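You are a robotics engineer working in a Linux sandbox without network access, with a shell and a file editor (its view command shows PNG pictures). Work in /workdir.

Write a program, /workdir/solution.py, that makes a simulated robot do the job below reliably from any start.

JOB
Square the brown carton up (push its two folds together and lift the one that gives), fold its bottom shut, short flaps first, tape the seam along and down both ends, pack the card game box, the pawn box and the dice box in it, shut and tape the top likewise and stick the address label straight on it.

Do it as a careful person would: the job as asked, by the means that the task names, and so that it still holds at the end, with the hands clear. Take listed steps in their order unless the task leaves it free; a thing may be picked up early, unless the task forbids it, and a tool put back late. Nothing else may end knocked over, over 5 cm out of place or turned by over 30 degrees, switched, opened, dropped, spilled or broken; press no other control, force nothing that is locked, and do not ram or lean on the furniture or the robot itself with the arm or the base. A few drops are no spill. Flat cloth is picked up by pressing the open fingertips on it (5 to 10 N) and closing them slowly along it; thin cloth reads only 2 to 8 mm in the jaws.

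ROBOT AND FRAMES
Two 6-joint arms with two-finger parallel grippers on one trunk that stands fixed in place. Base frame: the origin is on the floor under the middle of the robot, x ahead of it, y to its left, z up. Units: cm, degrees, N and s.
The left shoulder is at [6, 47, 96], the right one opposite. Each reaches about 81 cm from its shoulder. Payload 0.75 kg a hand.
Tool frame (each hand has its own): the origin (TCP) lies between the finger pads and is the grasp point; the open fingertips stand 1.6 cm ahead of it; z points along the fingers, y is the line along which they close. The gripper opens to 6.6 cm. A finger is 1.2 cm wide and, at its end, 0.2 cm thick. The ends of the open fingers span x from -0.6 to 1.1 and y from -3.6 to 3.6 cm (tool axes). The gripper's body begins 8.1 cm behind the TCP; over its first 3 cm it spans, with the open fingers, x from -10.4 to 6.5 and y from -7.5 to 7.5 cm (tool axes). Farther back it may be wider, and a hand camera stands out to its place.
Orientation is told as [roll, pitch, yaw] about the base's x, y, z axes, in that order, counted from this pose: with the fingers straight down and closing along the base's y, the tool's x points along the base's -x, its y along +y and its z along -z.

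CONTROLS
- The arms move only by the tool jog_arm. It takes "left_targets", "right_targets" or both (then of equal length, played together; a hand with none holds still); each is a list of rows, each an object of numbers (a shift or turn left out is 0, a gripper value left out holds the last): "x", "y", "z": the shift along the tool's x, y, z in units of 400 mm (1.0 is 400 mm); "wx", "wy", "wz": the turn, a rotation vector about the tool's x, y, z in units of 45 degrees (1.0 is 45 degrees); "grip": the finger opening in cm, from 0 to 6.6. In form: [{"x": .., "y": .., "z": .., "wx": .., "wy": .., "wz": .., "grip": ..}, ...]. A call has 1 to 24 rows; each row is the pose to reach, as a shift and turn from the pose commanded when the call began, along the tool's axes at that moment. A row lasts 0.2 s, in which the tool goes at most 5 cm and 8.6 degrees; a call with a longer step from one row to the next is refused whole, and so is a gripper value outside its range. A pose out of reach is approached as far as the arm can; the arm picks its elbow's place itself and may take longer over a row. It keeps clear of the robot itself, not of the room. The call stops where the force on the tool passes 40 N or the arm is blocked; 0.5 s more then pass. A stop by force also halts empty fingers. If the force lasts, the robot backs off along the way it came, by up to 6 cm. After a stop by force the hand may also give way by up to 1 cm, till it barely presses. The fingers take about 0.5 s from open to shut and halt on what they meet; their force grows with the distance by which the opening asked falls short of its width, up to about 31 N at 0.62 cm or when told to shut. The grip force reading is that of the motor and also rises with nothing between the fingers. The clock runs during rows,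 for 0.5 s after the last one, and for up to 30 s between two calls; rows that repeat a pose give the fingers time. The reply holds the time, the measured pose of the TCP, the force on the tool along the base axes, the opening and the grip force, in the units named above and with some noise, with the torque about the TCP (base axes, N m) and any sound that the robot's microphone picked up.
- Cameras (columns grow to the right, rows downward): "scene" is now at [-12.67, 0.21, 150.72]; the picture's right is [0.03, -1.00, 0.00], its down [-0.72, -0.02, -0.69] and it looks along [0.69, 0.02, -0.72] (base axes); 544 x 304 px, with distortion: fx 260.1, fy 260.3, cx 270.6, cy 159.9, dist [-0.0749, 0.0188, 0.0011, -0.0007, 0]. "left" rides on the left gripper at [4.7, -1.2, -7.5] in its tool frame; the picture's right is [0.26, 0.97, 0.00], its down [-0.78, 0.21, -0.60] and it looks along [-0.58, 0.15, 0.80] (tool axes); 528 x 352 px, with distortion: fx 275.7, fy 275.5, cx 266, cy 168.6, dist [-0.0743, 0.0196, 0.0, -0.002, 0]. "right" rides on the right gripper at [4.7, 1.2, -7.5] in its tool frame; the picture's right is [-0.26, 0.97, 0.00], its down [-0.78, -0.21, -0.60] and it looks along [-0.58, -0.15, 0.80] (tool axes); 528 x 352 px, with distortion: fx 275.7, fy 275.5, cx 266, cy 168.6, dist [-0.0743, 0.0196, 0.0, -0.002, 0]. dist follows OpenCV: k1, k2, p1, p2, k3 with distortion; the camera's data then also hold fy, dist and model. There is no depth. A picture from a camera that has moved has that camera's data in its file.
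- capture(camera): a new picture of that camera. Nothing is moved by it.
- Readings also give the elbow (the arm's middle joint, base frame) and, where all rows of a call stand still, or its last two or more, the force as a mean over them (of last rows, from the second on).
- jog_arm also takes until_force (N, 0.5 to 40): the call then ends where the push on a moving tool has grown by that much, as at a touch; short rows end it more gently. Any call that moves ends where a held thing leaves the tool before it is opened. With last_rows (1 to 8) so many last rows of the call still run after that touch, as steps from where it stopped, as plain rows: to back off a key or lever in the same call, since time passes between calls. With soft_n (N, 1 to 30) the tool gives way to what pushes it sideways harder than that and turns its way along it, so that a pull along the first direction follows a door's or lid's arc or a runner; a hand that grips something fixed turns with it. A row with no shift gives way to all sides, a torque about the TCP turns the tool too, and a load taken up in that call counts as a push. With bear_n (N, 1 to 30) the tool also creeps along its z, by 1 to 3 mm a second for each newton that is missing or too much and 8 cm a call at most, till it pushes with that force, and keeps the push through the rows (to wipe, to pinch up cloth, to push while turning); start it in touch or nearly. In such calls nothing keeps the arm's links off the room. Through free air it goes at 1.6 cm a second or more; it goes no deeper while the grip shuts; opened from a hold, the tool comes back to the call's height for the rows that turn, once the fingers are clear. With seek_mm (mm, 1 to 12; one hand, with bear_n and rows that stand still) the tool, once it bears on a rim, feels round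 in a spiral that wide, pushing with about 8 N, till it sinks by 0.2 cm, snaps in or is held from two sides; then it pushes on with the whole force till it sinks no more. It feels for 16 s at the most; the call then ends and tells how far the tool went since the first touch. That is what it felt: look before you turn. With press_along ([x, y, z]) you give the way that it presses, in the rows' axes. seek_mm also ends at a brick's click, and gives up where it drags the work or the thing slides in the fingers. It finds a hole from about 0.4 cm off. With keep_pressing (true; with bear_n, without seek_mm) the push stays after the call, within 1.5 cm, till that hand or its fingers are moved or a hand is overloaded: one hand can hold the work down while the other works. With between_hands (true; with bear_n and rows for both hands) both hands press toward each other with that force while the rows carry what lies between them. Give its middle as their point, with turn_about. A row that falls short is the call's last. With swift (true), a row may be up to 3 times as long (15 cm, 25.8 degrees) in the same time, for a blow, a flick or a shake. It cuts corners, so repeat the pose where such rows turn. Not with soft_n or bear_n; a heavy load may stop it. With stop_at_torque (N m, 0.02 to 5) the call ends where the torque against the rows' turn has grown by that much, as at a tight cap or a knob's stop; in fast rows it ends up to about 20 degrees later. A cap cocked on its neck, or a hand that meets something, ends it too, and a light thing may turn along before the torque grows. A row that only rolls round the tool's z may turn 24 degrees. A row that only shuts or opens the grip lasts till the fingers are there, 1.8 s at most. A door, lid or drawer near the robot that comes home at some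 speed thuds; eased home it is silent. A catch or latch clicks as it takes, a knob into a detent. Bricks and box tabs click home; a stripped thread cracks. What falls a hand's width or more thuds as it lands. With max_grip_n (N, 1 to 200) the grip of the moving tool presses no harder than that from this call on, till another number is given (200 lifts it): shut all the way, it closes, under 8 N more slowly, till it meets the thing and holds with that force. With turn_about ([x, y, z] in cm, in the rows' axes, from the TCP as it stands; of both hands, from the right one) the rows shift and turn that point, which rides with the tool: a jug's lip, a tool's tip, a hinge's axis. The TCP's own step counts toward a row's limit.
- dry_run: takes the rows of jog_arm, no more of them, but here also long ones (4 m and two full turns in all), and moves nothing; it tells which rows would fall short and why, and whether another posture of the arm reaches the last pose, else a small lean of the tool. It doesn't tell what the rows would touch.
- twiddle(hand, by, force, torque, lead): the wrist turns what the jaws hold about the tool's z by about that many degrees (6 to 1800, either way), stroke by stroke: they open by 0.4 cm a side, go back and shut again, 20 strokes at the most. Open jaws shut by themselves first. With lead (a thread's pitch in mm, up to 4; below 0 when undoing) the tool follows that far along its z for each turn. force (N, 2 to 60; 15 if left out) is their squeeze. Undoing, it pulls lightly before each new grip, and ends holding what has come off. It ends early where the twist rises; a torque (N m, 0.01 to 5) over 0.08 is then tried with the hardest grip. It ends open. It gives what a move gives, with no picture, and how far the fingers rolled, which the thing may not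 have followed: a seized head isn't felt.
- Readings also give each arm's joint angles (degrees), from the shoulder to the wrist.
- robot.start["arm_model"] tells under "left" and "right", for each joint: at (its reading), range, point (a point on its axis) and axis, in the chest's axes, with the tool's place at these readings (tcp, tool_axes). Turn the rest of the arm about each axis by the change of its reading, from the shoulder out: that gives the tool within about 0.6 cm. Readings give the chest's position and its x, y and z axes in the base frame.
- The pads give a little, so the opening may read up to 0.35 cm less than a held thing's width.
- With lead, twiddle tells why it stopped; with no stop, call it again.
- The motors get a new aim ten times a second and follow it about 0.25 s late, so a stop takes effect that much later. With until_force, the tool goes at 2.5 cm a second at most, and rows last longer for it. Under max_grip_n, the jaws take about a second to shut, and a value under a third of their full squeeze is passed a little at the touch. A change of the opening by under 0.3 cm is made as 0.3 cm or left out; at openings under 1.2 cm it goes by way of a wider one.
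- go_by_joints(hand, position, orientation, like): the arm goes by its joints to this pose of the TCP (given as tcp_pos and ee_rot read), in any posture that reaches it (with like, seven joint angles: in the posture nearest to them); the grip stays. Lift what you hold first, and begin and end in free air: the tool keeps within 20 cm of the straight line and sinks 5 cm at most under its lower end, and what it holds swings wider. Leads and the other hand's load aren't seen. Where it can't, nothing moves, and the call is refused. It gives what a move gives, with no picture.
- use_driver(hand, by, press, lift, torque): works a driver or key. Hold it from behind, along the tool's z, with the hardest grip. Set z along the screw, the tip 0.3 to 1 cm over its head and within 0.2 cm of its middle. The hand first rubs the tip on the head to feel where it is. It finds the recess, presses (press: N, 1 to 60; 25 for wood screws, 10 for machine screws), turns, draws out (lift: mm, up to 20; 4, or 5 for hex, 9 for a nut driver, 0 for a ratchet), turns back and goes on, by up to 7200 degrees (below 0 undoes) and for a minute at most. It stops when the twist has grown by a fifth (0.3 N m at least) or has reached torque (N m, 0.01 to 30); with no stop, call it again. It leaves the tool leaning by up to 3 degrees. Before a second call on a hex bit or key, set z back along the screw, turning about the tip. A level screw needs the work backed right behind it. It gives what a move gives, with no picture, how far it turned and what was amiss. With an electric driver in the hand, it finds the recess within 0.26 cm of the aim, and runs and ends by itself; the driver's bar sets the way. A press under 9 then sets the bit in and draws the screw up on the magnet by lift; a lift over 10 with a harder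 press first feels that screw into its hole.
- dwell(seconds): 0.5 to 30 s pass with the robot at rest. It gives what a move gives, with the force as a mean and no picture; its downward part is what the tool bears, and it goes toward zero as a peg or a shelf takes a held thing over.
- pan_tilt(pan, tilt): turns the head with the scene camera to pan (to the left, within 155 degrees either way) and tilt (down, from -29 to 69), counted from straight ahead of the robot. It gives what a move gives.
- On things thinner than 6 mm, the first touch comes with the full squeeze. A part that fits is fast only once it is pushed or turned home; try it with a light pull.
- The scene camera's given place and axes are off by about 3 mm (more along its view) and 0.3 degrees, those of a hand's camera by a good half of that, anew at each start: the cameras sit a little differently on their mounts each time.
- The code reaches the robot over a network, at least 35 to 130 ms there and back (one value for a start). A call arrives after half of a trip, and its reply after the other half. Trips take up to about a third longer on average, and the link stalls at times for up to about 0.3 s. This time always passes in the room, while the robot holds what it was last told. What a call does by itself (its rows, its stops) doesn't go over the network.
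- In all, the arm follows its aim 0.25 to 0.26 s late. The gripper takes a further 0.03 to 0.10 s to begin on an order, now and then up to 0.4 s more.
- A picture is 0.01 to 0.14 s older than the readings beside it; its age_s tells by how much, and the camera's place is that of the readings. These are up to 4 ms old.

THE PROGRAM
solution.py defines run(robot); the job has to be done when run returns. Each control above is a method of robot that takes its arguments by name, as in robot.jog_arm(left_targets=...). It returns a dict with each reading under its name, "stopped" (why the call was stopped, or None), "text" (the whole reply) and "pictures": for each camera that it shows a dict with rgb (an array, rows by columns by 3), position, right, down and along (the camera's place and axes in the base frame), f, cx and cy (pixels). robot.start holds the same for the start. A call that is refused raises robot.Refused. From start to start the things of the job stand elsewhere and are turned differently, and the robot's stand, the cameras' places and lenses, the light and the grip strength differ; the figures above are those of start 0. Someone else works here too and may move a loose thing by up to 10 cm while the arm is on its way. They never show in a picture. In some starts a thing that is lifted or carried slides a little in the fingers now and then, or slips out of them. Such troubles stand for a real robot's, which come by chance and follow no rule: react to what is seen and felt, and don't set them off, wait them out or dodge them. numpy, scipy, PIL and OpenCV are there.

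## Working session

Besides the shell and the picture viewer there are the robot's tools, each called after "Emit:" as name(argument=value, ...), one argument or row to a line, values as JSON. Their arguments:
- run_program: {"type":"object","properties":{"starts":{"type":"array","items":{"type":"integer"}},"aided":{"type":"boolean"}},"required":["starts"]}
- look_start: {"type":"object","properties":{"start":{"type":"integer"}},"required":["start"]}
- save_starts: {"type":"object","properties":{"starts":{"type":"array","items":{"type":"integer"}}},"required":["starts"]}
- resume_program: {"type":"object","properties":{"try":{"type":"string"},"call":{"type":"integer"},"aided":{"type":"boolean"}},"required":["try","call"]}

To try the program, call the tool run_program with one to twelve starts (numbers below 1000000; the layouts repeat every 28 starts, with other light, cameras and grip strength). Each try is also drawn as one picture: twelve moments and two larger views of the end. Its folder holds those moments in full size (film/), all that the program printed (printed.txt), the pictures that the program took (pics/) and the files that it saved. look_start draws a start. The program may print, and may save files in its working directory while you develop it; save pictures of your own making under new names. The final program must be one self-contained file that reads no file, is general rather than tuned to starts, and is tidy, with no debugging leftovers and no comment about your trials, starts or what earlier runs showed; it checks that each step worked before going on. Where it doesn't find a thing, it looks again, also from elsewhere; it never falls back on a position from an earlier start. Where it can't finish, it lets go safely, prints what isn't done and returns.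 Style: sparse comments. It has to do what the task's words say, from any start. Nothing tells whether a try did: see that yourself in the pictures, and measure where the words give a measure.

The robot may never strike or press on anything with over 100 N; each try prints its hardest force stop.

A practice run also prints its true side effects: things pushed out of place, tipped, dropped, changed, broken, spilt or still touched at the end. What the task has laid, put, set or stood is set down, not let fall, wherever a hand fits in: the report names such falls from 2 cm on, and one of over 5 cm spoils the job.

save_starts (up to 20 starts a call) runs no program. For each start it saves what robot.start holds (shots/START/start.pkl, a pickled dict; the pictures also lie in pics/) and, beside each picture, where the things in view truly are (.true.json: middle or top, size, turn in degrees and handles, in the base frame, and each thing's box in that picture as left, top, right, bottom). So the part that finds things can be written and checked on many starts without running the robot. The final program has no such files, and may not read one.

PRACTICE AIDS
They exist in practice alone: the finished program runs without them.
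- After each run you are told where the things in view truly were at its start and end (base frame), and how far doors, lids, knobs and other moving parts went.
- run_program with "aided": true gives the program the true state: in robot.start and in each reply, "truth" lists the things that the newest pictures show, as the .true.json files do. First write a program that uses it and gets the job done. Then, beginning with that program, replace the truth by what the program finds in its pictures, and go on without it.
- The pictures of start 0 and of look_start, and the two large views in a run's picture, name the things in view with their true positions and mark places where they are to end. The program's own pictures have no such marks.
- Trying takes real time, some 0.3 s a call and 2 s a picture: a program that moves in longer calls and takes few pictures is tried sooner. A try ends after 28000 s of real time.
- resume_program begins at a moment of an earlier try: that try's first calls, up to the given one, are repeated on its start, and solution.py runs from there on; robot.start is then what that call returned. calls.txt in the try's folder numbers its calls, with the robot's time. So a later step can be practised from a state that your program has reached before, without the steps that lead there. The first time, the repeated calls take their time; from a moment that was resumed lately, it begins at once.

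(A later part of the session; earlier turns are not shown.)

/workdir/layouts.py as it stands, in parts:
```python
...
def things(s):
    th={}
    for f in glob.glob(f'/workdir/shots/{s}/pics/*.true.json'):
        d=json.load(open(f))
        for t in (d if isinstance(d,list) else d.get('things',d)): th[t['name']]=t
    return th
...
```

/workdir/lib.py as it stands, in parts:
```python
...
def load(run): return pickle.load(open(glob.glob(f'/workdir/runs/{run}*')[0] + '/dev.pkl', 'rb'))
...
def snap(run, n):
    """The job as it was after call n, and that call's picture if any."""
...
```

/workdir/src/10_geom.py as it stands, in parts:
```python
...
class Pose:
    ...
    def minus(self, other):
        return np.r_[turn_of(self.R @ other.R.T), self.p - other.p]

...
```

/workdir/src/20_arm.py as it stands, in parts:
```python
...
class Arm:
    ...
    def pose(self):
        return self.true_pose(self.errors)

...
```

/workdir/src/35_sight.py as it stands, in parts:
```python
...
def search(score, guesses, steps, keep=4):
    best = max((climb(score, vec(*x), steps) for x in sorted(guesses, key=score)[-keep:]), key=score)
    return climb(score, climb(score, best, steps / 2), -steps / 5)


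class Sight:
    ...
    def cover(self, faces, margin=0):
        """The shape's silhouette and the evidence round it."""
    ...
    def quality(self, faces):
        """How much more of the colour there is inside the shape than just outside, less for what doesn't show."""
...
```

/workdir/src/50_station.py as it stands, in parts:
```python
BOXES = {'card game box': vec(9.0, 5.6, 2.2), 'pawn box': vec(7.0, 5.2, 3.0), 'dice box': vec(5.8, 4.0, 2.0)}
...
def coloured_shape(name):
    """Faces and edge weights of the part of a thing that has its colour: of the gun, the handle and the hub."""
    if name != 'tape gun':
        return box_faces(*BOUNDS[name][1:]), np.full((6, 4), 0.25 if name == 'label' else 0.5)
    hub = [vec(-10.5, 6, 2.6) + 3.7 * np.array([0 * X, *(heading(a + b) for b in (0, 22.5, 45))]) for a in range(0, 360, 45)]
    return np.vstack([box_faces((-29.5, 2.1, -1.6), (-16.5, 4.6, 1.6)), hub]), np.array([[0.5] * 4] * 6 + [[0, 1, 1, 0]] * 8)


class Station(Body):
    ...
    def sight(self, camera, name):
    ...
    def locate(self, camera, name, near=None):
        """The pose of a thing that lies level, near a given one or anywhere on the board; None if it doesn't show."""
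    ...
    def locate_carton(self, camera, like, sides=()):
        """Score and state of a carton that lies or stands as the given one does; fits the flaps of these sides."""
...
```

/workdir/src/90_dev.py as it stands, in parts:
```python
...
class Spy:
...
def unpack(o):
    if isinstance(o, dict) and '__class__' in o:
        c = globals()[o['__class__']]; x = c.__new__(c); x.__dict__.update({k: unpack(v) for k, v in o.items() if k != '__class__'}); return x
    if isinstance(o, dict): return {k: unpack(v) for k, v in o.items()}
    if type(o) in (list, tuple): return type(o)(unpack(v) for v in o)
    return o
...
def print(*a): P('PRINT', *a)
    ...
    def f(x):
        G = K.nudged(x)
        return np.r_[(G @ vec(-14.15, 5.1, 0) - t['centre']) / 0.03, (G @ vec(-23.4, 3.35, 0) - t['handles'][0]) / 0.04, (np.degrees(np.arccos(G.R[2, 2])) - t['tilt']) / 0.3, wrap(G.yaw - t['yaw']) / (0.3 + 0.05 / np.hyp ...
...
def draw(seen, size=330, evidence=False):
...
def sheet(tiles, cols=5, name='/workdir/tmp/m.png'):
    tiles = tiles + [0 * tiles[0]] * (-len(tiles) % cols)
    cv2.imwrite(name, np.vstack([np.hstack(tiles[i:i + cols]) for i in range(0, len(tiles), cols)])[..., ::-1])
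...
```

Emit:
run_program(
  starts=[2,13],
  aided=true,
)

```text
start 2: the program ran to its end; ended at 1056 s after 579 calls; force stops 0; side effects: swap carton right is still touched; picture: runs/067_start2/film.png
truly, at the start (base frame, cm): brown carton middle [48.9, 2.4, 76.1], turned -75.0 degrees; card game box middle [34.2, 16.6, 77.0], turned -72.0 degrees; brown carton inside top [44.6, 1.2, 84.2], turned -75.0 degrees; pawn box middle [45.4, 19.5, 77.4], turned -72.0 degrees; dice box middle [30.3, 25.0, 76.9], turned 99.0 degrees; address label middle [52.4, 31.8, 83.4], turned -75.0 degrees; brown carton front bottom flap middle [40.1, 0.0, 76.1], turned to 0.0 degrees (shut 90.0, open 0.0); brown carton left bottom flap middle [39.7, 3.0, 76.7], turned to 0.0 degrees (shut 90.0, open 0.0); brown carton back bottom flap middle [44.2, -15.4, 77.0], turned to 0.0 degrees (shut 90.0, open 0.0); brown carton left wall middle [48.1, 5.3, 76.7], turned to 2.0 degrees (shut 90.0, open 0.0); packing board middle [52.9, -4.9, 75.4], turned -75.0 degrees; brown carton back wall middle [53.0, -13.1, 77.0], turned to 178.0 degrees (shut 90.0, open 0.0); label feeder middle [55.0, 32.4, 79.6], turned -75.0 degrees; brown carton left top flap middle [56.6, 7.5, 76.7], turned to 0.0 degrees (shut 90.0, open 0.0); brown carton front top flap middle [57.7, 4.7, 76.1], turned to 0.0 degrees (shut 90.0, open 0.0); brown carton back top flap middle [61.8, -10.7, 77.0], turned to 0.0 degrees (shut 90.0, open 0.0)
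truly, at the end (base frame, cm): brown carton middle [31.1, -19.1, 79.9], turned -172.0 degrees; address label middle [28.4, -8.0, 85.4], turned -81.0 degrees; brown carton front top flap middle [29.4, -15.4, 84.9], turned to 90.3 degrees (shut 90.0, open 0.0)
truly, parts that move: brown carton front bottom flap turns from 90 (shut) to 0 (open) degrees: 0 at the start, 0 to 90.5 on the way, 90.1 at the end; brown carton left bottom flap turns from 90 (shut) to 0 (open) degrees: 0 at the start, 0 to 159 on the way, 89.7 at the end; brown carton back bottom flap turns from 90 (shut) to 0 (open) degrees: 0 at the start, -2.7 to 90.5 on the way, 90.1 at the end; brown carton left wall turns from 90 (shut) to 0 (open) degrees: 2 at the start, 2 to 135 on the way, 91.9 at the end; brown carton back wall turns from 90 (shut) to 0 (open) degrees: 178 at the start, 45 to 178 on the way, 88.1 at the end; brown carton left top flap turns from 90 (shut) to 0 (open) degrees: 0 at the start, 0 to 154.8 on the way, 93 at the end; brown carton front top flap turns from 90 (shut) to 0 (open) degrees: 0 at the start, -4.3 to 90.5 on the way, 90.3 at the end; brown carton back top flap turns from 90 (shut) to 0 (open) degrees: 0 at the start, -2.1 to 90.4 on the way, 90.4 at the end

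start 13: the program ran to its end; ended at 972 s after 537 calls; force stops 0; side effects: none; picture: runs/067_start13/film.png
truly, at the start (base frame, cm): card game box middle [38.4, 13.9, 77.0], turned -151.0 degrees; brown carton inside top [43.1, -5.4, 84.2], turned -101.0 degrees; pawn box middle [51.8, 14.3, 77.4], turned -88.0 degrees; dice box middle [43.5, 24.8, 76.9], turned 152.0 degrees; address label middle [63.3, 18.8, 83.4], turned -101.0 degrees; brown carton back bottom flap middle [35.5, -20.3, 77.0], turned to 0.0 degrees (shut 90.0, open 0.0); brown carton front bottom flap middle [38.5, -4.6, 76.1], turned to 0.0 degrees (shut 90.0, open 0.0); brown carton left bottom flap middle [39.4, -1.7, 76.7], turned to 0.0 degrees (shut 90.0, open 0.0); brown carton back wall middle [44.5, -22.0, 77.0], turned to 178.0 degrees (shut 90.0, open 0.0); packing board middle [47.9, -14.5, 75.4], turned -101.0 degrees; brown carton left wall middle [48.0, -3.3, 76.7], turned to 2.0 degrees (shut 90.0, open 0.0); brown carton back top flap middle [53.5, -23.6, 77.0], turned to 0.0 degrees (shut 90.0, open 0.0); brown carton front top flap middle [56.4, -7.9, 76.1], turned to 0.0 degrees (shut 90.0, open 0.0); brown carton left top flap middle [56.6, -4.9, 76.7], turned to 0.0 degrees (shut 90.0, open 0.0); blue tape gun middle [41.6, -45.4, 78.8], turned -1.0 degrees
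truly, at the end (base frame, cm): brown carton middle [29.7, -16.6, 81.1], turned 172.0 degrees; address label middle [31.5, -5.2, 86.4], turned -98.0 degrees; blue tape gun middle [43.0, -44.8, 78.8], turned 7.0 degrees
truly, parts that move: brown carton back bottom flap turns from 90 (shut) to 0 (open) degrees: 0 at the start, -2.4 to 90.4 on the way, 90.1 at the end; brown carton front bottom flap turns from 90 (shut) to 0 (open) degrees: 0 at the start, 0 to 90.5 on the way, 90.1 at the end; brown carton left bottom flap turns from 90 (shut) to 0 (open) degrees: 0 at the start, 0 to 157.6 on the way, 89.8 at the end; brown carton back wall turns from 90 (shut) to 0 (open) degrees: 178 at the start, 45 to 178 on the way, 87.9 at the end; brown carton left wall turns from 90 (shut) to 0 (open) degrees: 2 at the start, 2 to 135 on the way, 92.1 at the end; brown carton back top flap turns from 90 (shut) to 0 (open) degrees: 0 at the start, -1.2 to 90.4 on the way, 90.4 at the end; brown carton front top flap turns from 90 (shut) to 0 (open) degrees: 0 at the start, -4.1 to 90.5 on the way, 90.3 at the end; brown carton left top flap turns from 90 (shut) to 0 (open) degrees: 0 at the start, 0 to 154.5 on the way, 94 at the end
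```

```bash
cd /workdir && ./lg 067_start2
```

```text
runs/067_start2
[18] see tape gun q0.90 err [-0.2 0.1] 0 (old)
[18] see label q0.88 err [0 -0.1] 0 
[18] see card game box q0.99 err [0 -0.1] 0 
[18] see pawn box q0.96 err [0.2 0.1] -2 
[18] see dice box q0.92 err [-0 -0.1] -1 
[19] see [51.1 -5.1 76.6] yaw 104.6 z [0.97 0.25 0] th 2.0 [0 0 0 0] q0.99 
[19] shift 16.76 lean (0, 0)
[22] see [50.8 -4.9 76.7] yaw 105.0 z [0.97 0.26 0] th 2.8 [0 0 0 0] q0.99 err [-0.3 -0.1] -0.0 th+1 [0 0 0 0]
[25] l tip [43.9 13.2 76.3] miss [-0.6 -0.4 0.5 0.3 -0.2 0.1] F [-4 13.3 0.4] w 0.0
[25] r tip [52.4 -20.5 78.6] miss [1 0.4 -0.5 -0.2 0.4 -0.2] F [2.5 -13 -3.1] w 6.6
[26] C [51.7 -4.6 77.6] yaw 103.6 z [0.97 0.24 0] th 2.0 [0 0 0 0]
[27] l tip [43.8 13.3 76.2] miss [-0.3 -0.1 0.8 0.2 -0.2 -0.1] F [-2.1 12 1.8] w 0.0
[27] r tip [52.3 -19.9 80.8] miss [1.2 0.3 -0.6 -0.2 0.5 0.2] F [3.2 -13 -1.7] w 6.6
[28] C [51.6 -4.3 78.7] yaw 103.8 z [0.97 0.24 0] th 16.9 [-0 0 -0 0]
[42] see [53.2 -13.2 84.3] yaw 106.2 z [0.96 0.28 0] th 92.5 [0 0 0 0] q0.94 
[44] see [53.3 -13.2 84.3] yaw 106.3 z [0.96 0.28 0] th 92.4 [0 0 0 0] q0.92 err [-0.2 -0.2] 0.4 th+1 [0 0 0 0]
[46] r tip [42.8 -15.6 92.4] miss [-0.3 0.1 -0 -0.1 0 -0.1] F [-3 -2.2 1.4] w 0.24
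[53] scores [np.float64(4762.0), -inf]
[53] see [45.1 -14.5 89] yaw -60.0 th 92.6 [0 0 0 0] q0.75 err [0 -0.3] -0.6 th+1 [0 0 -0 -0]
[56] see [45.1 -14.5 89] yaw -59.9 th 92.9 [0 0 0 0] q0.69 err [-0.1 -0.3] -0.5 th+2 [0 0 -0 -0]
[60] C [45.1 -14.3 89] yaw -59.1 th 91.9 [16 20 0 0]
[62] see [44.5 -14.7 89] yaw -58.4 th 95.3 [35 35 0 0] q0.59 err [-0.5 -0.3] 1.2 th+4 [-2 -1 -0 -0]
[70] see [45.2 -14.6 89] yaw -59.2 th 92.4 [69 57 0 0] q0.76 err [-0 -0.4] -0.2 th+1 [3 -8 -0 -0]
[72] see [45.2 -14.6 89] yaw -59.2 th 92.4 [69 57 0 0] q0.75 err [-0.1 -0.4] -0.1 th+1 [3 -8 -0 -0]
[74] STOPPED jog_arm stopped in row 2 (right hand): the held thing left the tool; the commanded pose is now the measured one
[75] crease 1.96 2.6
[80] see [45.2 -15 89] yaw -58.7 th 92.4 [94 57 0 0] q0.75 err [-0.2 -0.4] 1.0 th+0 [-3 -8 -0 -0]
[82] see [45.1 -14.8 89] yaw -59.8 th 92.4 [94 57 0 0] q0.65 err [-0.4 -0.3] -0.1 th+0 [-3 -8 -0 -0]
[84] STOPPED jog_arm stopped in row 2 (right hand): the held thing left the tool; the commanded pose is now the measured one
[85] crease 2.0 3.1
[90] see [44.9 -14.8 89] yaw -58.2 th 92.4 [94 94 0 0] q0.76 err [-0.3 -0.4] 1.0 th+0 [-3 -3 -0 -0]
[92] see [44.9 -14.8 89] yaw -58.3 th 92.4 [94 94 0 0] q0.70 err [-0.3 -0.4] 0.9 th+0 [-3 -3 -0 -0]
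[94] r tip [37.8 -19.1 99.1] miss [-0.1 0.3 0.3 -0.1 -0 -0.3] F [3.2 1.5 5.5] w 0.24
[100] see [44.6 -14.3 89] yaw -31.9 th 92.4 [94 94 0 0] q0.75 err [-0.2 -0.4] 0.3 th+0 [-3 -3 -0 -0]
[103] see [44.6 -14.3 89] yaw -31.9 th 92.4 [94 94 0 0] q0.78 err [-0.2 -0.4] 0.2 th+0 [-3 -3 -0 -0]
[108] see [44.7 -14.7 89] yaw -33.6 th 92.4 [94 94 36 36] q0.74 err [-0.2 -0.5] -0.6 th+0 [-3 -3 1 2]
[112] C [44.7 -14.4 89] yaw -30.0 th 87.7 [97 97 90 90]
[114] l tip [38.7 -12.6 94.7] miss [0.8 -0.1 -2.1 -1.6 -0.4 0.1] F [-1 -1.1 10.6] w 6.56
[116] see [44.8 -14.8 89] yaw -29.4 th 91.3 [94 94 69 90] q0.65 err [0 -0.3] 0.9 th+3 [-3 -3 -22 -0]
[116] TRUTH USED [44.8 -14.6 89] yaw -30.3 th 87.8 [97 97 90 90]
[117] gun (0, 6)
[119] see tape gun q0.91 err [0 0] 0 
[119] gun (0, 6)
[125] r tip [57 -38.5 76.8] miss [0.1 0.2 0.2 -0.2 -0 -0.3] F [-3.2 -0.4 1.2] w 2.2
[130] G roller [0 -0.2 0] turn [1 1 -0] 2.16
[138] far f4.8 sk6 sl0.0 y-0.3 (12.6,-0.3,-4.8) (12.6,0.4,-4.8)R (12.6,0.4,-1.8)R
[155] top f4.8 sk0 sl0.4 y0.0 (8.8,0.6,1.5)R (8.7,0.0,1.5) (6.2,0.4,1.5)R (3.2,0.9,1.4)R (0.6,0.7,1.5)R (-2.2,0.4,1.5)R (-4.6,0.8,1.5)R (-7.2,0.4,1.5)R (-9.8,0.4,1.4)R
[164] near f5.4 sk0 sl-1.2 y0.0 (-12.4,0.3,-1.1) (-12.4,0.6,-2.1)R (-12.3,0.6,-6.0)R
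[167] SOUND heard: snap
[169] G roller [-0.1 -1.9 -1.1] turn [-2 4 -5] 2.24
[181] see [45.1 -14.7 89] yaw -29.1 th 91.0 [97 97 66 90] q0.73 err [-0.1 -0.3] 0.9 th+3 [0 0 -24 -0]
[181] TRUTH USED [45.2 -14.4 89] yaw -30.0 th 87.9 [97 97 90 90]
[191] see [45.1 -14.7 89] yaw -29.1 th 91.1 [97 97 90 90] q0.71 err [-0.1 -0.3] 0.8 th+3 [0 0 -0 -0]
[196] C [44.9 -14 92] yaw -28.9 z [-0.01 0.03 1] th 88.0 [97 97 90 90]
[196] closed in 0.31
[198] C [43.3 -15.1 97.7] yaw -50.3 z [-0.69 -0.16 0.7] th 88.0 [96 97 90 90]
[198] closed in 0.35
[200] C [43.1 -15.3 93.5] yaw -97.9 z [0.84 0.16 0.51] th 92.0 [-0 0 -0 0]
[200] closed in 0.44
[202] C [45.1 -14.9 83.1] yaw -115.0 th 92.0 [-0 0 -0 0]
[202] closed in 0.42
[212] scores [np.float64(3920.0), np.float64(3310.0)]
[212] see [45.1 -15.3 81.2] yaw -115.3 th 88.7 [0 0 0 0] q0.72 err [-0.1 -0.3] -0.9 th-3 [0 -0 0 0]
[214] see [45.1 -15.3 81.2] yaw -114.6 th 88.1 [0 0 0 0] q0.68 err [-0.1 -0.2] -0.1 th-4 [0 -0 0 0]
[216] r tip [37.7 -11.8 91.3] miss [-0.3 -0.2 0.6 -0 0.1 -0.4] F [0.5 0 2.4] w 0.24
[222] see [45.8 -17.6 81.2] yaw -90.1 th 92.4 [0 0 0 0] q0.61 err [-0 -0.6] -0.6 th+0 [0 -0 0 0]
[223] card game box relay left [37 6 75.9] 25.0 [0 0 -0] [-0 0 1.9]
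[225] see card game box q0.94 err [-0 -0] 0 
[229] l tip [34.5 17.3 76] miss [0.1 0 -0.1 0 0.1 -0.2] F [0.9 -0.6 3.7] w 5.56
[233] l tip [36.9 6 76] miss [-0.1 0.1 0.1 -0.1 -0 -0.2] F [-0.3 0.2 2.5] w 5.56
[238] see card game box q0.85 err [0 0] 0 
[244] r tip [37 5.9 76.2] miss [-0.1 -0.1 -0.5 0.1 -0 -0.1] F [-3.7 -6.3 3.3] w 5.56
[250] see [45.7 -17.5 81.2] yaw -90.2 th 92.4 [0 0 0 0] q0.60 err [-0.1 -0.5] -0.5 th+0 [0 -0 0 0]
[253] r tip [47.1 -17.3 83.6] miss [0.3 -0.1 -0.1 -0.2 0.1 -0] F [1.4 -0.1 2] w 5.56
[255] r tip [45.7 -17.4 77.4] miss [0.1 -0.4 -0.3 -0.1 -0 0.1] F [0.6 0.9 1.5] w 5.56
[261] inside 3
[263] inside 182
[263] card game box [-0.1 4.9 1.9] 0
[265] see [45.6 -17.7 81.2] yaw -90.5 th 92.4 [0 0 0 0] q0.64 err [-0.1 -0.5] -0.4 th+0 [0 -0 0 1]
[267] pawn box relay left [37 6 75.9] 25.0 [0 -15 -0] [-0.26 0 2.45]
[269] see pawn box q0.92 err [0.1 0.1] 0 
[275] l tip [45.6 21.2 76.6] miss [0.1 0.3 0.5 -0.2 0.6 -0.2] F [-2.1 1.5 0] w 0.0
[275] PRINT the fingers missed the pawn box; trying again
[275] at pack relay pick seize
[280] see [45.7 -17.7 81.2] yaw -90.3 th 92.4 [0 0 0 0] q0.62 err [-0 -0.6] -0.2 th+0 [0 -0 0 1]
[281] see pawn box q0.94 err [0.3 0.1] -1 
[281] pawn box relay left [37 6 75.9] 25.0 [0 0 -0] [-0 0 2.5]
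[283] see pawn box q0.93 err [0 0] 0 
[289] l tip [38.6 27.2 76.5] miss [0.3 0.1 -0.8 -0.2 0.1 -0.3] F [-1.6 0.7 0.7] w 5.12
[293] l tip [36.8 6.1 76.6] miss [0.4 0 -0.2 -0.2 0 -0.2] F [-0.1 1.8 0.7] w 5.12
[298] see pawn box q0.86 err [-0 0] 0 
[304] r tip [36.8 6.1 76.4] miss [-0.3 0 -0.2 -0.1 -0.1 -0.4] F [-1 -2.3 2.3] w 5.12
[305] STOPPED jog_arm stopped in row 5 (right hand): the held thing left the tool; the commanded pose is now the measured one
[305] PRINT the pawn box slipped out of the fingers; trying again
[305] at pack pick move drive play check_holds
[311] see [45.7 -17.7 81.2] yaw -90.3 th 92.4 [0 0 0 0] q0.62 err [-0 -0.6] -0.2 th+0 [0 -0 0 1]
[313] inside 0
[315] inside 0
[317] see pawn box q0.95 err [0 -0.1] 0 
[320] see pawn box q0.86 err [-0 0] 0 
[326] r tip [37 6.3 76.7] miss [-0 -0.4 -0.1 0.1 -0.1 -0.2] F [1.7 3.3 5.6] w 5.12
[332] see [45.5 -17.6 81.2] yaw -90.9 th 92.4 [0 0 0 0] q0.58 err [-0.2 -0.5] -0.7 th+0 [0 -0 0 1]
[336] r tip [44 -17.6 83.3] miss [0 0.4 -0.2 -0.1 -0.1 -0.3] F [-2 0.4 0.9] w 5.12
[338] r tip [43.9 -17.5 78.1] miss [-0.1 0.4 0.1 -0.1 0 -0.1] F [0.8 0.4 1.6] w 5.12
[342] inside 1276
[342] card game box [-0.2 5.2 1.8] 0
[342] pawn box [-0 -1.8 2.1] 3
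[344] see [45.8 -17.7 81.2] yaw -89.9 th 92.4 [0 0 0 0] q0.61 err [-0.1 -0.5] -0.2 th+0 [0 -0 1 1]
[345] dice box relay left [37 6 75.9] 25.0 [0 0 -0] [-0 0 1.9]
[347] see dice box q0.93 err [0 -0] -1 
[353] l tip [30.4 25.6 76.1] miss [0 0.3 -0.5 -0.1 0 -0.1] F [-0.8 -0.2 1.3] w 3.92
[357] l tip [37 6.1 76.2] miss [0 -0.1 -0 0 0.1 -0] F [0.7 -1.4 2.8] w 3.92
[362] see dice box q0.90 err [0 0.1] 0 
[368] r tip [37.1 6.2 76.1] miss [-0.1 -0.1 -0.2 0 -0 -0.3] F [3.3 5.2 6.3] w 3.92
[374] see [45.8 -17.6 81.2] yaw -90.1 th 92.4 [0 0 0 0] q0.62 err [-0.1 -0.5] -0.2 th+0 [0 -0 1 1]
[378] r tip [44.3 -17.5 83.5] miss [0.1 0.3 0.2 0 0 -0.1] F [0.7 0.6 2.4] w 3.92
[380] r tip [44.1 -17.4 80.6] miss [-0.2 0.1 0.6 -0.1 0.1 -0.1] F [0.2 0 1.6] w 3.92
[384] inside 1809
[384] card game box [-0.1 5.1 1.8] 0
[384] pawn box [-0 -1.9 2.1] 3
[384] dice box [-0.1 -1.7 4.6] 3
[386] see [45.8 -17.7 81.2] yaw -89.8 th 92.4 [0 0 0 0] q0.60 err [-0 -0.6] -0.1 th+0 [0 -0 1 1]
[388] see [45.7 -17.7 81.2] yaw -90.4 th 92.4 [0 0 0 0] q0.55 err [-0.2 -0.6] -0.5 th+0 [0 -0 1 1]
[390] r tip [37.6 -17.6 91.6] miss [0 0.1 0.6 -0 0.1 -0.1] F [1.6 0.9 2.3] w 0.24
[396] see [44.6 -14.3 81.2] yaw -61.1 th 92.4 [0 0 0 0] q0.66 err [0 -0.3] -0.6 th+0 [0 -0 1 -0]
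[399] see [44.7 -14.1 81.2] yaw -60.3 th 91.4 [0 0 0 0] q0.59 err [0.1 -0.1] 0.2 th-1 [0 -0 1 -0]
[403] C [44.7 -14.2 81.2] yaw -60.5 th 91.9 [18 20 -1 0]
[405] see None q0.45 err [-0 -0.1] -0.4 th-2 [3 0 1 -0]
[405] TRUTH USED [44.6 -14.2 81.2] yaw -60.7 th 91.9 [32 35 -1 0]
[413] see [44.6 -14.6 81.2] yaw -59.7 th 92.4 [66 60 0 0] q0.66 err [-0 -0.4] 0.9 th+0 [1 -2 1 -0]
[415] see [44.6 -14.5 81.2] yaw -59.8 th 92.4 [66 60 0 0] q0.65 err [-0 -0.2] 0.9 th+0 [1 -2 1 -0]
[417] STOPPED jog_arm stopped in row 1 (right hand): the held thing left the tool; the commanded pose is now the measured one
[418] crease 2.0 3.8
[423] see [44.2 -14.2 81.2] yaw -59.2 th 92.4 [94 60 0 0] q0.64 
[425] see [44.2 -14.2 81.2] yaw -59.4 th 92.4 [94 60 0 0] q0.54 err [-0 -0.2] 0.9 th+0 [1 -2 1 -0]
[428] crease 2.08 2.7
[432] see [44.3 -14.6 81.2] yaw -59.4 th 92.4 [94 94 0 0] q0.65 
[434] see [44.3 -14.6 81.2] yaw -59.6 th 92.4 [94 94 0 0] q0.60 err [-0.1 -0.3] 1.0 th+0 [1 -1 1 -0]
[436] r tip [37.3 -18.7 91.3] miss [-0.3 -0.1 0.2 0 0 -0.4] F [0.7 0.5 4] w 0.24
[442] see [44.5 -14.6 81.2] yaw -32.1 th 92.4 [94 94 0 0] q0.72 
[445] see [44.4 -14.6 81.2] yaw -33.4 th 92.4 [94 94 0 0] q0.70 err [-0.2 -0.3] -1.0 th+0 [1 -1 1 0]
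[450] see [44.6 -15 81.2] yaw -31.7 th 92.4 [94 94 24 42] q0.70 err [-0.2 -0.5] 1.0 th+0 [1 -1 -6 9]
[454] C [44.7 -14.6 81.1] yaw -29.6 th 91.9 [93 95 90 90]
[456] l tip [38.6 -13 86.8] miss [0.8 0.1 -1.9 -1.5 -0.4 0.1] F [0.2 -1.4 10.9] w 6.52
[458] see [44.6 -14.8 81.2] yaw -29.1 th 92.4 [94 94 3 90] q0.52 err [-0.2 -0.3] 0.6 th+0 [0 -1 -87 -0]
[458] TRUTH USED [44.8 -14.6 81.1] yaw -29.7 th 91.9 [94 95 90 90]
[459] gun (0, 6)
[461] see tape gun q0.92 err [-0.2 -0] 0 
[461] gun (0, 6)
[466] r tip [57.4 -38.6 77] miss [0.1 0.2 -0.5 0 -0.1 -0.1] F [1.8 0.5 7.4] w 2.2
[471] G roller [-0.3 -0.2 -0.2] turn [0 0 0] 2.16
[479] far f4.8 sk5 sl0.0 y-0.3 (-18.8,0.8,1.6)S (12.5,-0.0,-4.0) (12.7,0.4,-4.3)R (12.6,0.2,-1.2)R
[495] top f4.8 sk0 sl0.6 y0.0 (8.7,1.1,1.5)R (8.5,0.5,1.5) (6.1,0.4,1.4)R (3.1,0.8,1.4)R (0.3,0.8,1.4)R (-2.0,0.9,1.5)R (-4.7,0.8,1.4)R (-7.2,0.6,1.4)R (-9.5,0.3,1.4)R
[504] SOUND heard: snap, rip
[504] near f5.4 sk0 sl-0.6 y0.0 (-10.3,0.7,2.5)R (-12.7,0.3,-1.5)R (-12.6,0.4,-2.0)R (-12.6,0.2,-5.9)S
[507] SOUND heard: snap
[509] G roller [0.5 -1.7 -1.3] turn [0 3 -5] 2.24
[520] see [44.8 -14.9 81.2] yaw -28.4 th 92.4 [94 95 90 90] q0.82 
[524] see label q0.75 err [-0.1 0] 0 
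[529] l tip [48.3 31.4 83.7] miss [0.3 -0.4 -0 -0 0.1 0.1] F [-6.5 4.3 9] w 0.24
[531] L [53.6, 32.0, 92.6] -75.0 39 [7.6, 11.4, 0.0] in tool [0.2 0.95 5.92] ['address label', 'label feeder']
[541] see [44.8 -15 81.2] yaw -27.9 th 92.4 [94 95 90 90] q0.70 err [-0.2 -0.4] 1.8 th+0 [0 0 -0 -0]
[545] L [47.3, -13.0, 92.0] -119.0 41 [7.6, 11.4, 0.0] in tool [0.12 1.03 5.78] ['address label']
[558] r tip [42.2 -9.7 86.3] miss [-0.5 0.2 0.3 0.2 -0.5 -0] F [7.6 5.7 2.9] w 4.0
[559] C [41.4 -12.3 81.1] yaw -23.2 th 91.9 [93 95 90 90]
[559] T address label centre=[42.4, -9.8, 86.5] yaw=-112.0 tilt=0
[563] r tip [42 -9.6 86.2] miss [-0.3 0 0.8 0 -0.3 -0.1] F [7.5 5 0.2] w 6.0
[564] C [36.3 -11 81.1] yaw -4.3 th 91.9 [93 95 90 90]
[564] T address label centre=[36.2, -8.2, 86.5] yaw=-93.0 tilt=0
[568] r tip [42.3 -9.6 86.5] miss [-0.1 -0.1 1 0.3 -0.4 0.1] F [7 4.9 3.4] w 1.56
[569] C [31 -10.1 80.8] yaw 7.5 z [-0.09 -0.03 1] th 91.9 [93 95 90 90]
[569] T address label centre=[29.7, -7.6, 86.1] yaw=-81.0 tilt=6
[572] see [31.5 -10.3 81.2] yaw 5.4 th 92.4 [94 95 90 90] q0.62 
[572] real time 1781.66
```

View /workdir/runs/067_start2/film.png

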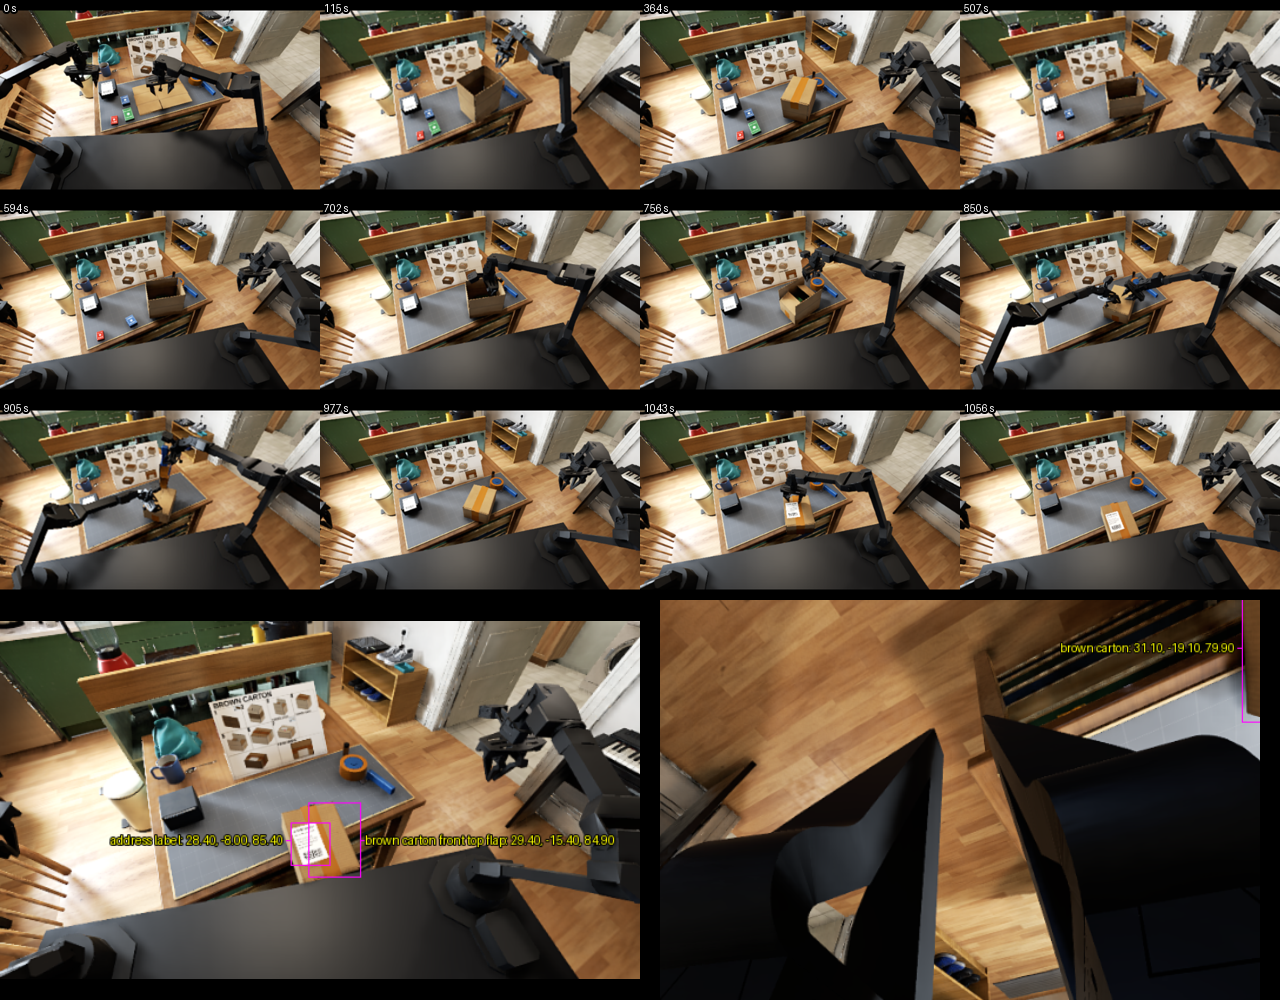

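```bash
cd /workdir && cat > lq <<'E'
#!/usr/bin/env python3
# lq run: only the notable lines of a log
import sys, re, subprocess
for run in sys.argv[1:]:
    out = subprocess.run(['/workdir/lg', run], capture_output=True, text=True).stdout
    worst = 0; lowq = 1
    for l in out.split('\n'):
        if re.search(r'\] see \[', l):
            m = re.search(r'q([\d.]+)(?: err \[(\S+) (\S+)\] (\S+) th(\S+))?', l); lowq = min(lowq, float(m[1]))
            if not m[2] or (max(abs(float(m[2])), abs(float(m[3]))) < 0.75 and abs(float(m[4])) < 2.5 and abs(float(m[5])) < 6): continue
        elif re.search(r'\] see \w', l) and 'err' in l and 'None' not in l:
            m = re.search(r'err \[(\S+) (\S+)\] (\S+)', l)
            if max(abs(float(m[1])), abs(float(m[2]))) < 0.45 and abs(float(m[3])) < 4: continue
        elif re.search(r'\] [lr] tip|\] C |closed in 0|closed in -0|scores|held thing left the tool|box \[|\] gun \(0, 0\)|SOUND heard: snap$', l): continue
        print(l)
    print('lowest carton quality', lowq)
E
chmod +x lq; ./lq 067_start13
```

```text
runs/067_start13
[18] see pawn box q0.96 err [0.6 0.1] -2 
[19] shift 11.26 lean (15, 0)
[75] crease 1.98 3.1
[85] crease 2.05 2.3
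[115] TRUTH USED [42.9 -14.3 89] yaw -32.1 th 87.8 [96 96 90 90]
[116] gun (4, 0)
[118] gun (8, 0)
[127] G roller [-0.3 0.2 0.1] turn [-3 0 -0] 2.18
[135] far f4.8 sk6 sl0.0 y-0.3 (12.4,-0.3,-4.3) (12.5,-0.2,-4.2)R (12.4,0.6,-1.4)R
[152] top f4.8 sk0 sl0.2 y0.0 (8.4,0.2,1.5)R (8.4,0.1,1.5) (6.2,-0.4,1.5)R (3.3,-0.1,1.4)R (0.6,-0.1,1.4)R (-2.1,0.1,1.5)R (-4.3,-0.2,1.4)R (-6.1,-0.1,1.4)R (-9.0,0.2,1.4)R
[160] near f5.4 sk0 sl-1.0 y0.0 (-10.2,-0.5,2.2)R (-12.2,-0.3,-1.5) (-12.3,-0.1,-1.9)R (-12.1,-0.0,-5.2)R
[165] G roller [0.3 -0.8 -0.1] turn [-3 2 -3] 2.21
[215] card game box relay left [37 3 75.9] 85.0 [0 0 -0] [-0 0 1.9]
[259] inside 148
[261] inside 999
[264] pawn box relay left [37 3 75.9] 55.0 [0 -15 -0] [-0.26 0 2.45]
[305] inside 1147
[308] dice box relay left [37 3 75.9] 25.0 [0 0 180] [0 -0 1.9]
[347] inside 1570
[381] crease 2.01 3.5
[390] crease 1.98 4.3
[433] G roller [-0.4 0.1 -0.2] turn [-0 0 -0] 2.18
[441] far f4.8 sk4 sl0.0 y-0.3 (-18.3,-0.1,2.2)S (12.4,-0.0,-3.9)R (12.5,0.1,-4.0) (12.6,0.8,-1.2)R
[456] top f4.8 sk0 sl-0.0 y0.0 (8.3,0.5,1.5) (8.5,0.7,1.5)R (6.0,0.0,1.5)R (3.0,0.2,1.4)R (0.5,0.3,1.4)R (-2.0,0.1,1.4)R (-4.7,0.1,1.4)R (-6.2,0.1,1.4)R (-9.4,0.1,1.4)R
[465] near f5.4 sk0 sl-1.0 y0.0 (-12.4,0.1,-1.2)R (-12.4,-0.0,-1.6) (-12.3,-0.2,-5.2)R
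[466] SOUND heard: snap, rip
[470] G roller [1 -0.3 -0.6] turn [-1 3 -1] 2.18
[492] L [64.6, 18.6, 92.7] -101.0 39 [7.6, 11.4, 0.0] in tool [0.08 0.97 5.79] ['address label', 'label feeder']
[506] L [45.3, -12.6, 91.6] -122.0 39 [7.6, 11.4, 0.0] in tool [0.09 1.07 5.76] ['address label', 'label feeder']
[520] T address label centre=[40.3, -9.1, 86.4] yaw=-115.0 tilt=0
[525] T address label centre=[35.4, -6.8, 86.4] yaw=-104.0 tilt=0
[530] T address label centre=[30.4, -4.7, 86.4] yaw=-99.0 tilt=1
[533] real time 1617.58

lowest carton quality 0.62
```

```bash
cd /workdir
cat > tmp/t.py <<'E'
from lib import *
d = load('067_start2')
for e in d['log']:
    if 266 <= e['n'] <= 276 or 303 <= e['n'] <= 307:
        t = e['truth'].get('pawn box'); a = 'left' if e['n'] < 300 else 'right'
        print(e['n'], e['call'], e['clock'], e[a+'_tcp_pos'], e[a+'_gripper_width'], t and (t['centre'], t['yaw']), e.get('heard'))
E
python3 tmp/t.py; sed -n 1,102p src/35_sight.py; ./pic 3 1 067_start2:271 067_start2:405 067_start2:458
```

```text
def likeness(camera, colour, grey):
    """For each pixel, from -1 to 1, whether it has this colour; grey is the mat's colour in this camera."""
    red, green, blue = np.moveaxis(np.log((cv2.GaussianBlur(camera.image, (0, 0), 0.5) + 10) / (grey + 10)), -1, 0)
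    warm, yellow = red - green, green - blue
    lead = {'green': lambda: np.minimum(-warm - 0.14, yellow),
            'blue': lambda: np.minimum(blue - red - 0.2, -2 * yellow - 0.08),
            'red': lambda: np.minimum(warm - 0.27, warm - 1.3 * yellow - 0.15),
            'brown': lambda: np.min([yellow + warm / 2 - 0.25, 2 * warm + 0.1, 1.3 * yellow + 0.35 - warm], 0),
            'white': lambda: np.minimum(green - 0.25, 0.75 - 3 * np.hypot(warm, yellow)) / 2}[colour]()
    return np.clip(lead / 0.12, -np.clip(camera.image.max(-1) / 15 - 0.8, 0.05, 1) if colour == 'brown' else -1, 1).astype(np.float32)


def parallelogram(corner, a, b):
    return np.array([corner, corner + a, corner + a + b, corner + b])


def box_faces(low, high):
    sides = np.diag(vec(*high) - low)
    return np.array([parallelogram(low + far * sides[k], sides[k - 1], sides[k - 2]) for k in range(3) for far in (0, 1)])


def in_view(eye, points, faces):
    """Which of the points no face hides."""
    a, b = faces[:, 1] - faces[:, 0], faces[:, 3] - faces[:, 0]
    frames = np.linalg.inv(np.stack([a, b, np.cross(a, b)], 1))
    start, rays = (eye - faces[:, :1]) @ frames, (points - eye) @ frames
    part = -start[..., 2] / (rays[..., 2] + 1e-9)
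    hits = np.abs(start[..., :2] + part[..., None] * rays[..., :2] - 0.5).max(-1) < 0.495
    return ~(hits & (part > 0) & ((1 - part) * np.linalg.norm(points - eye, axis=1) > 0.7)).any(0)


def climb(score, x, steps):
    """The values near x with the best score."""
    options = dict(initial_simplex=np.vstack([x, x + np.diag(steps)]), xatol=0.1, fatol=1.0, maxfev=45 * len(x))
    return minimize(lambda x: -score(x), x, method='Nelder-Mead', options=options).x


def search(score, guesses, steps, keep=4):
    best = max((climb(score, vec(*x), steps) for x in sorted(guesses, key=score)[-keep:]), key=score)
    return climb(score, climb(score, best, steps / 2), -steps / 5)


class Sight:
    """Judges how well a shape of one colour agrees with a picture.

    A shape is a set of four-sided faces and, for each of their edges, how plainly it should show."""
    FINE = 3

    def __init__(self, camera, evidence, hidden):
        self.camera = camera
        self.coarse = evidence * ~hidden
        self.evidence = cv2.resize(self.coarse, None, fx=self.FINE, fy=self.FINE)
        self.tones = cv2.GaussianBlur(np.log(camera.image + 25), (0, 0), 0.5)
        self.tones[hidden] = np.nan

    def cover(self, faces, margin=0):
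        """The shape's silhouette and the evidence round it."""
        uv, size = (self.camera.project(faces) + 0.5) * self.FINE - 0.5, np.array(self.evidence.shape[::-1])
        low = np.clip(uv.min((0, 1)).astype(int) - margin, 0, size - 1)
        high = np.clip(uv.max((0, 1)).astype(int) + margin + 2, low + 1, size)
        mask = np.zeros((high - low)[::-1], np.uint8)
        for face in np.round((uv - low) * 16).astype(np.int32):
            cv2.fillConvexPoly(mask, face, 1, shift=4)
        return mask, self.evidence[low[1]:high[1], low[0]:high[0]]

    def edges(self, faces, weights):
        """Length in pixels and strength, from 0 to 1, of the pieces of edge that are in view."""
        starts, runs = faces[weights > 0], (np.roll(faces, -1, 1) - faces)[weights > 0]
        points = (starts[:, None] + runs[:, None] * np.linspace(0.07, 0.93, 8)[:, None]).reshape(-1, 3)
        uv = self.camera.project(points)
        along = np.repeat(uv[7::8] - uv[::8], 8, 0) / 7
        length = np.linalg.norm(along, axis=1) + 1e-6
        normal = 0.8 * along[:, ::-1] * (1, -1) / length[:, None]
        step = np.linalg.norm(np.subtract(*self.camera.pixels([uv + normal, uv - normal], self.tones)), axis=1)
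        shown = in_view(self.camera.pose.p, points, faces) & ~np.isnan(step)
        return (length * np.repeat(weights[weights > 0], 8))[shown], step[shown] / (step[shown] + 0.3)

    def score(self, faces, weights):
        mask, evidence = self.cover(faces)
        length, strength = self.edges(faces, weights)
        return cv2.mean(evidence, mask)[0] * cv2.countNonZero(mask) / self.FINE ** 2 + 2.5 * length @ (strength - 0.15)

    def quality(self, faces):
        """How much more of the colour there is inside the shape than just outside, less for what doesn't show."""
        centimetre = self.FINE * self.camera.f[0] / np.linalg.norm(faces.mean((0, 1)) - self.camera.pose.p)
        mask, evidence = self.cover(faces, int(1.5 * centimetre))
        away = cv2.distanceTransform(1 - mask, cv2.DIST_L2, 3) / centimetre
        inside, outside = (evidence[part & (np.abs(evidence) > 0.3)] > 0 for part in (mask > 0, (away > 0.5) & (away < 1.4)))
        if not len(inside) or not len(outside):
            return 0.0
        shown = (evidence[mask > 0] != 0).mean() * np.isfinite(self.camera.sample(faces)).mean()
        return inside.mean() - outside.mean() - (1 - shown) ** 2

    def patches(self, board, z, size, count=4):
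        """Where, on this level over the board, the colour is most like a patch of this size."""
        points = ground(self.camera, board, np.add(MAT, 12), 0.5, z)[1]
        colour = np.nan_to_num(self.camera.sample(points, self.coarse)).clip(0)
        response = cv2.GaussianBlur(colour, (0, 0), 0.7 * size) - cv2.GaussianBlur(colour, (0, 0), 1.4 * size)
        tops = (response == cv2.dilate(response, np.ones((11, 11)))) & (response > 0.08)
        return points[tops][np.argsort(-response[tops])[:count]]Traceback (most recent call last):
  File "/workdir/tmp/t.py", line 6, in <module>
    print(e['n'], e['call'], e['clock'], e[a+'_tcp_pos'], e[a+'_gripper_width'], t and (t['centre'], t['yaw']), e.get('heard'))
                             ~^^^^^^^^^
KeyError: 'clock'
```

View /workdir/tmp/m.png

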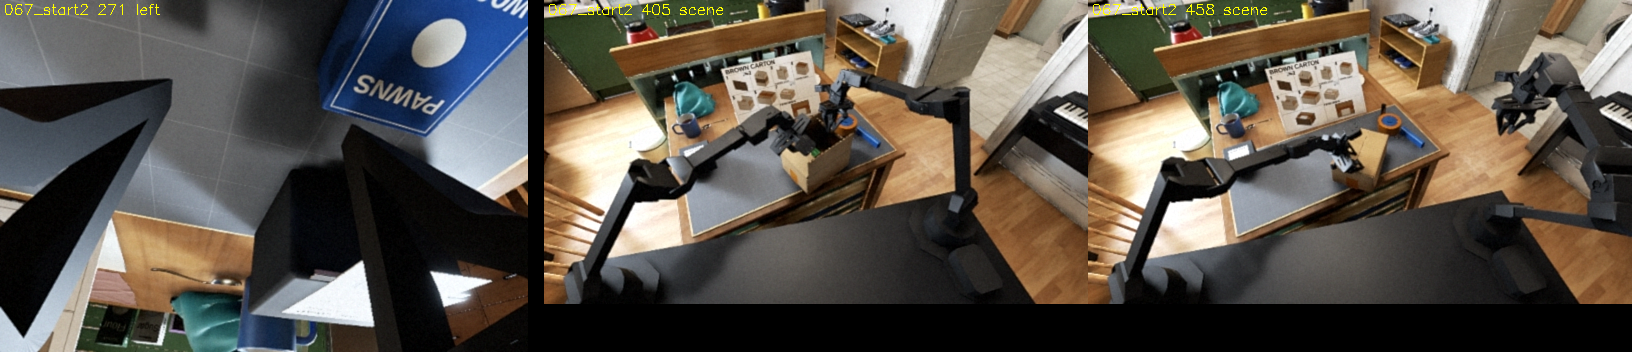

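```bash
cd /workdir && cat > tmp/t.py <<'E'
from lib import *
tiles = []
for run in ('067_start2', '067_start13'):
    d = load(run)
    for e in d['log']:
        if e['call'] == 'capture' and e['fn'][-2] == 'pick':
            j, cam = snap(run, e['n']); arm = getattr(j, cam.name)
            name = min((n for n in BOXES if n in j.things), key=lambda n: np.linalg.norm(j.things[n].pose.p - arm.pose.p))
            was = j.things[name].pose
            s = j.sight(cam, name); q0 = s.quality(was @ coloured_shape(name)[0])
            t0 = time.time(); p = j.locate(cam, name, was)
            print(run, e['n'], name, 'q0 %.2f' % q0, 'q %.2f' % j.seen[0], p and np.round(p.minus(was)[2:5], 1), round(time.time() - t0, 1))
            tiles.append(draw(j.seen, 250))
sheet(tiles, 7)
E
python3 tmp/t.py
```

```text
067_start2 227 card game box q0 0.83 q 0.75 [ 0.1 -0.1  0. ] 0.3
067_start2 240 card game box q0 0.68 q 0.68 [ 0.5 -0.   0.1] 0.3
067_start2 271 pawn box q0 -0.26 q 0.60 [-0.  -4.6  3.9] 0.3
067_start2 285 pawn box q0 0.76 q 0.76 [ 0.4 -0.1 -0. ] 0.3
067_start2 300 pawn box q0 0.75 q 0.76 [-0.4 -0.   0.1] 0.3
067_start2 322 pawn box q0 0.75 q 0.76 [-0.3  0.   0.1] 0.3
067_start2 349 dice box q0 0.90 q 0.91 [ 0.5 -0.1 -0. ] 0.2
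067_start2 364 dice box q0 0.83 q 0.85 [-0.3 -0.1  0.1] 0.2
067_start13 219 card game box q0 0.82 q 0.83 [ 0.2 -0.   0. ] 0.3
067_start13 237 card game box q0 0.74 q 0.75 [ 0.4 -0.1  0.1] 0.3
067_start13 268 pawn box q0 0.73 q 0.73 [ 0.3 -0.1 -0. ] 0.2
067_start13 286 pawn box q0 0.76 q 0.79 [-0.2 -0.2  0. ] 0.2
067_start13 312 dice box q0 0.90 q 0.90 [0.  0.1 0. ] 0.2
067_start13 327 dice box q0 0.87 q 0.84 [ 0.  -0.1  0.1] 0.2
```

View /workdir/tmp/m.png

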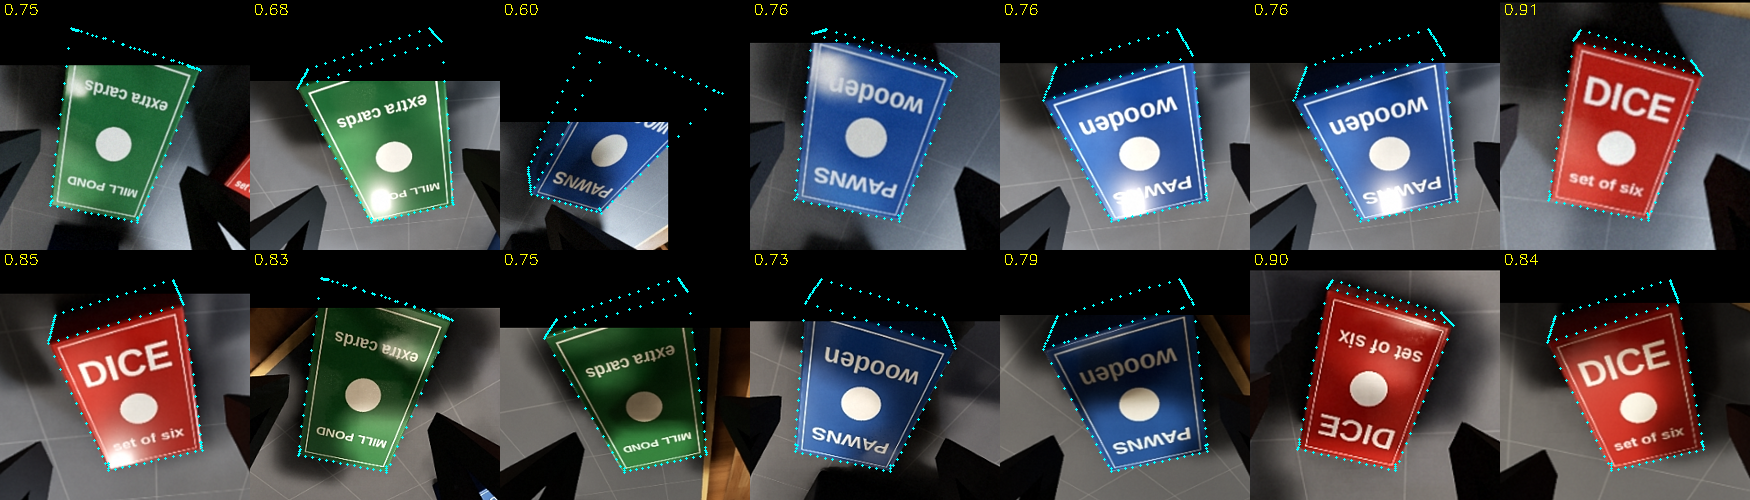

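```bash
cd /workdir && cat > tmp/t.py <<'E'
from lib import *
tiles = []
run = '067_start2'; d = load(run)
for n, like, sides in d['cases']:
    if n in (62, 388, 405, 425, 458):
        j, cam = snap(run, n); s, c = j.locate_carton(cam, unpack(like), sides)
        q, sight, shape = j.seen; faces = shape[0]
        centimetre = sight.FINE * cam.f[0] / np.linalg.norm(faces.mean((0, 1)) - cam.pose.p)
        mask, evidence = sight.cover(faces, int(1.5 * centimetre))
        away = cv2.distanceTransform(1 - mask, cv2.DIST_L2, 3) / centimetre
        inside, outside = (evidence[part & (np.abs(evidence) > 0.3)] > 0 for part in (mask > 0, (away > 0.5) & (away < 1.4)))
        print(n, round(q, 2), inside.mean(), outside.mean(), (evidence[mask > 0] != 0).mean())
        tiles += [draw(j.seen, 300), draw(j.seen, 300, True)]
sheet(tiles[::2] + tiles[1::2], 5)
E
python3 tmp/t.py
```

```text
62 0.57 0.9801680538409462 0.32364702745934415 0.7023895569135072
388 0.55 0.9812332439678284 0.3331297709923664 0.6919458303635068
405 0.43 0.9823542427259653 0.4166666666666667 0.6378621071406606
425 0.5 0.9817186148968584 0.4324184360435008 0.782234606081019
458 0.52 0.9837459553013771 0.25999208547685004 0.545565749235474
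```

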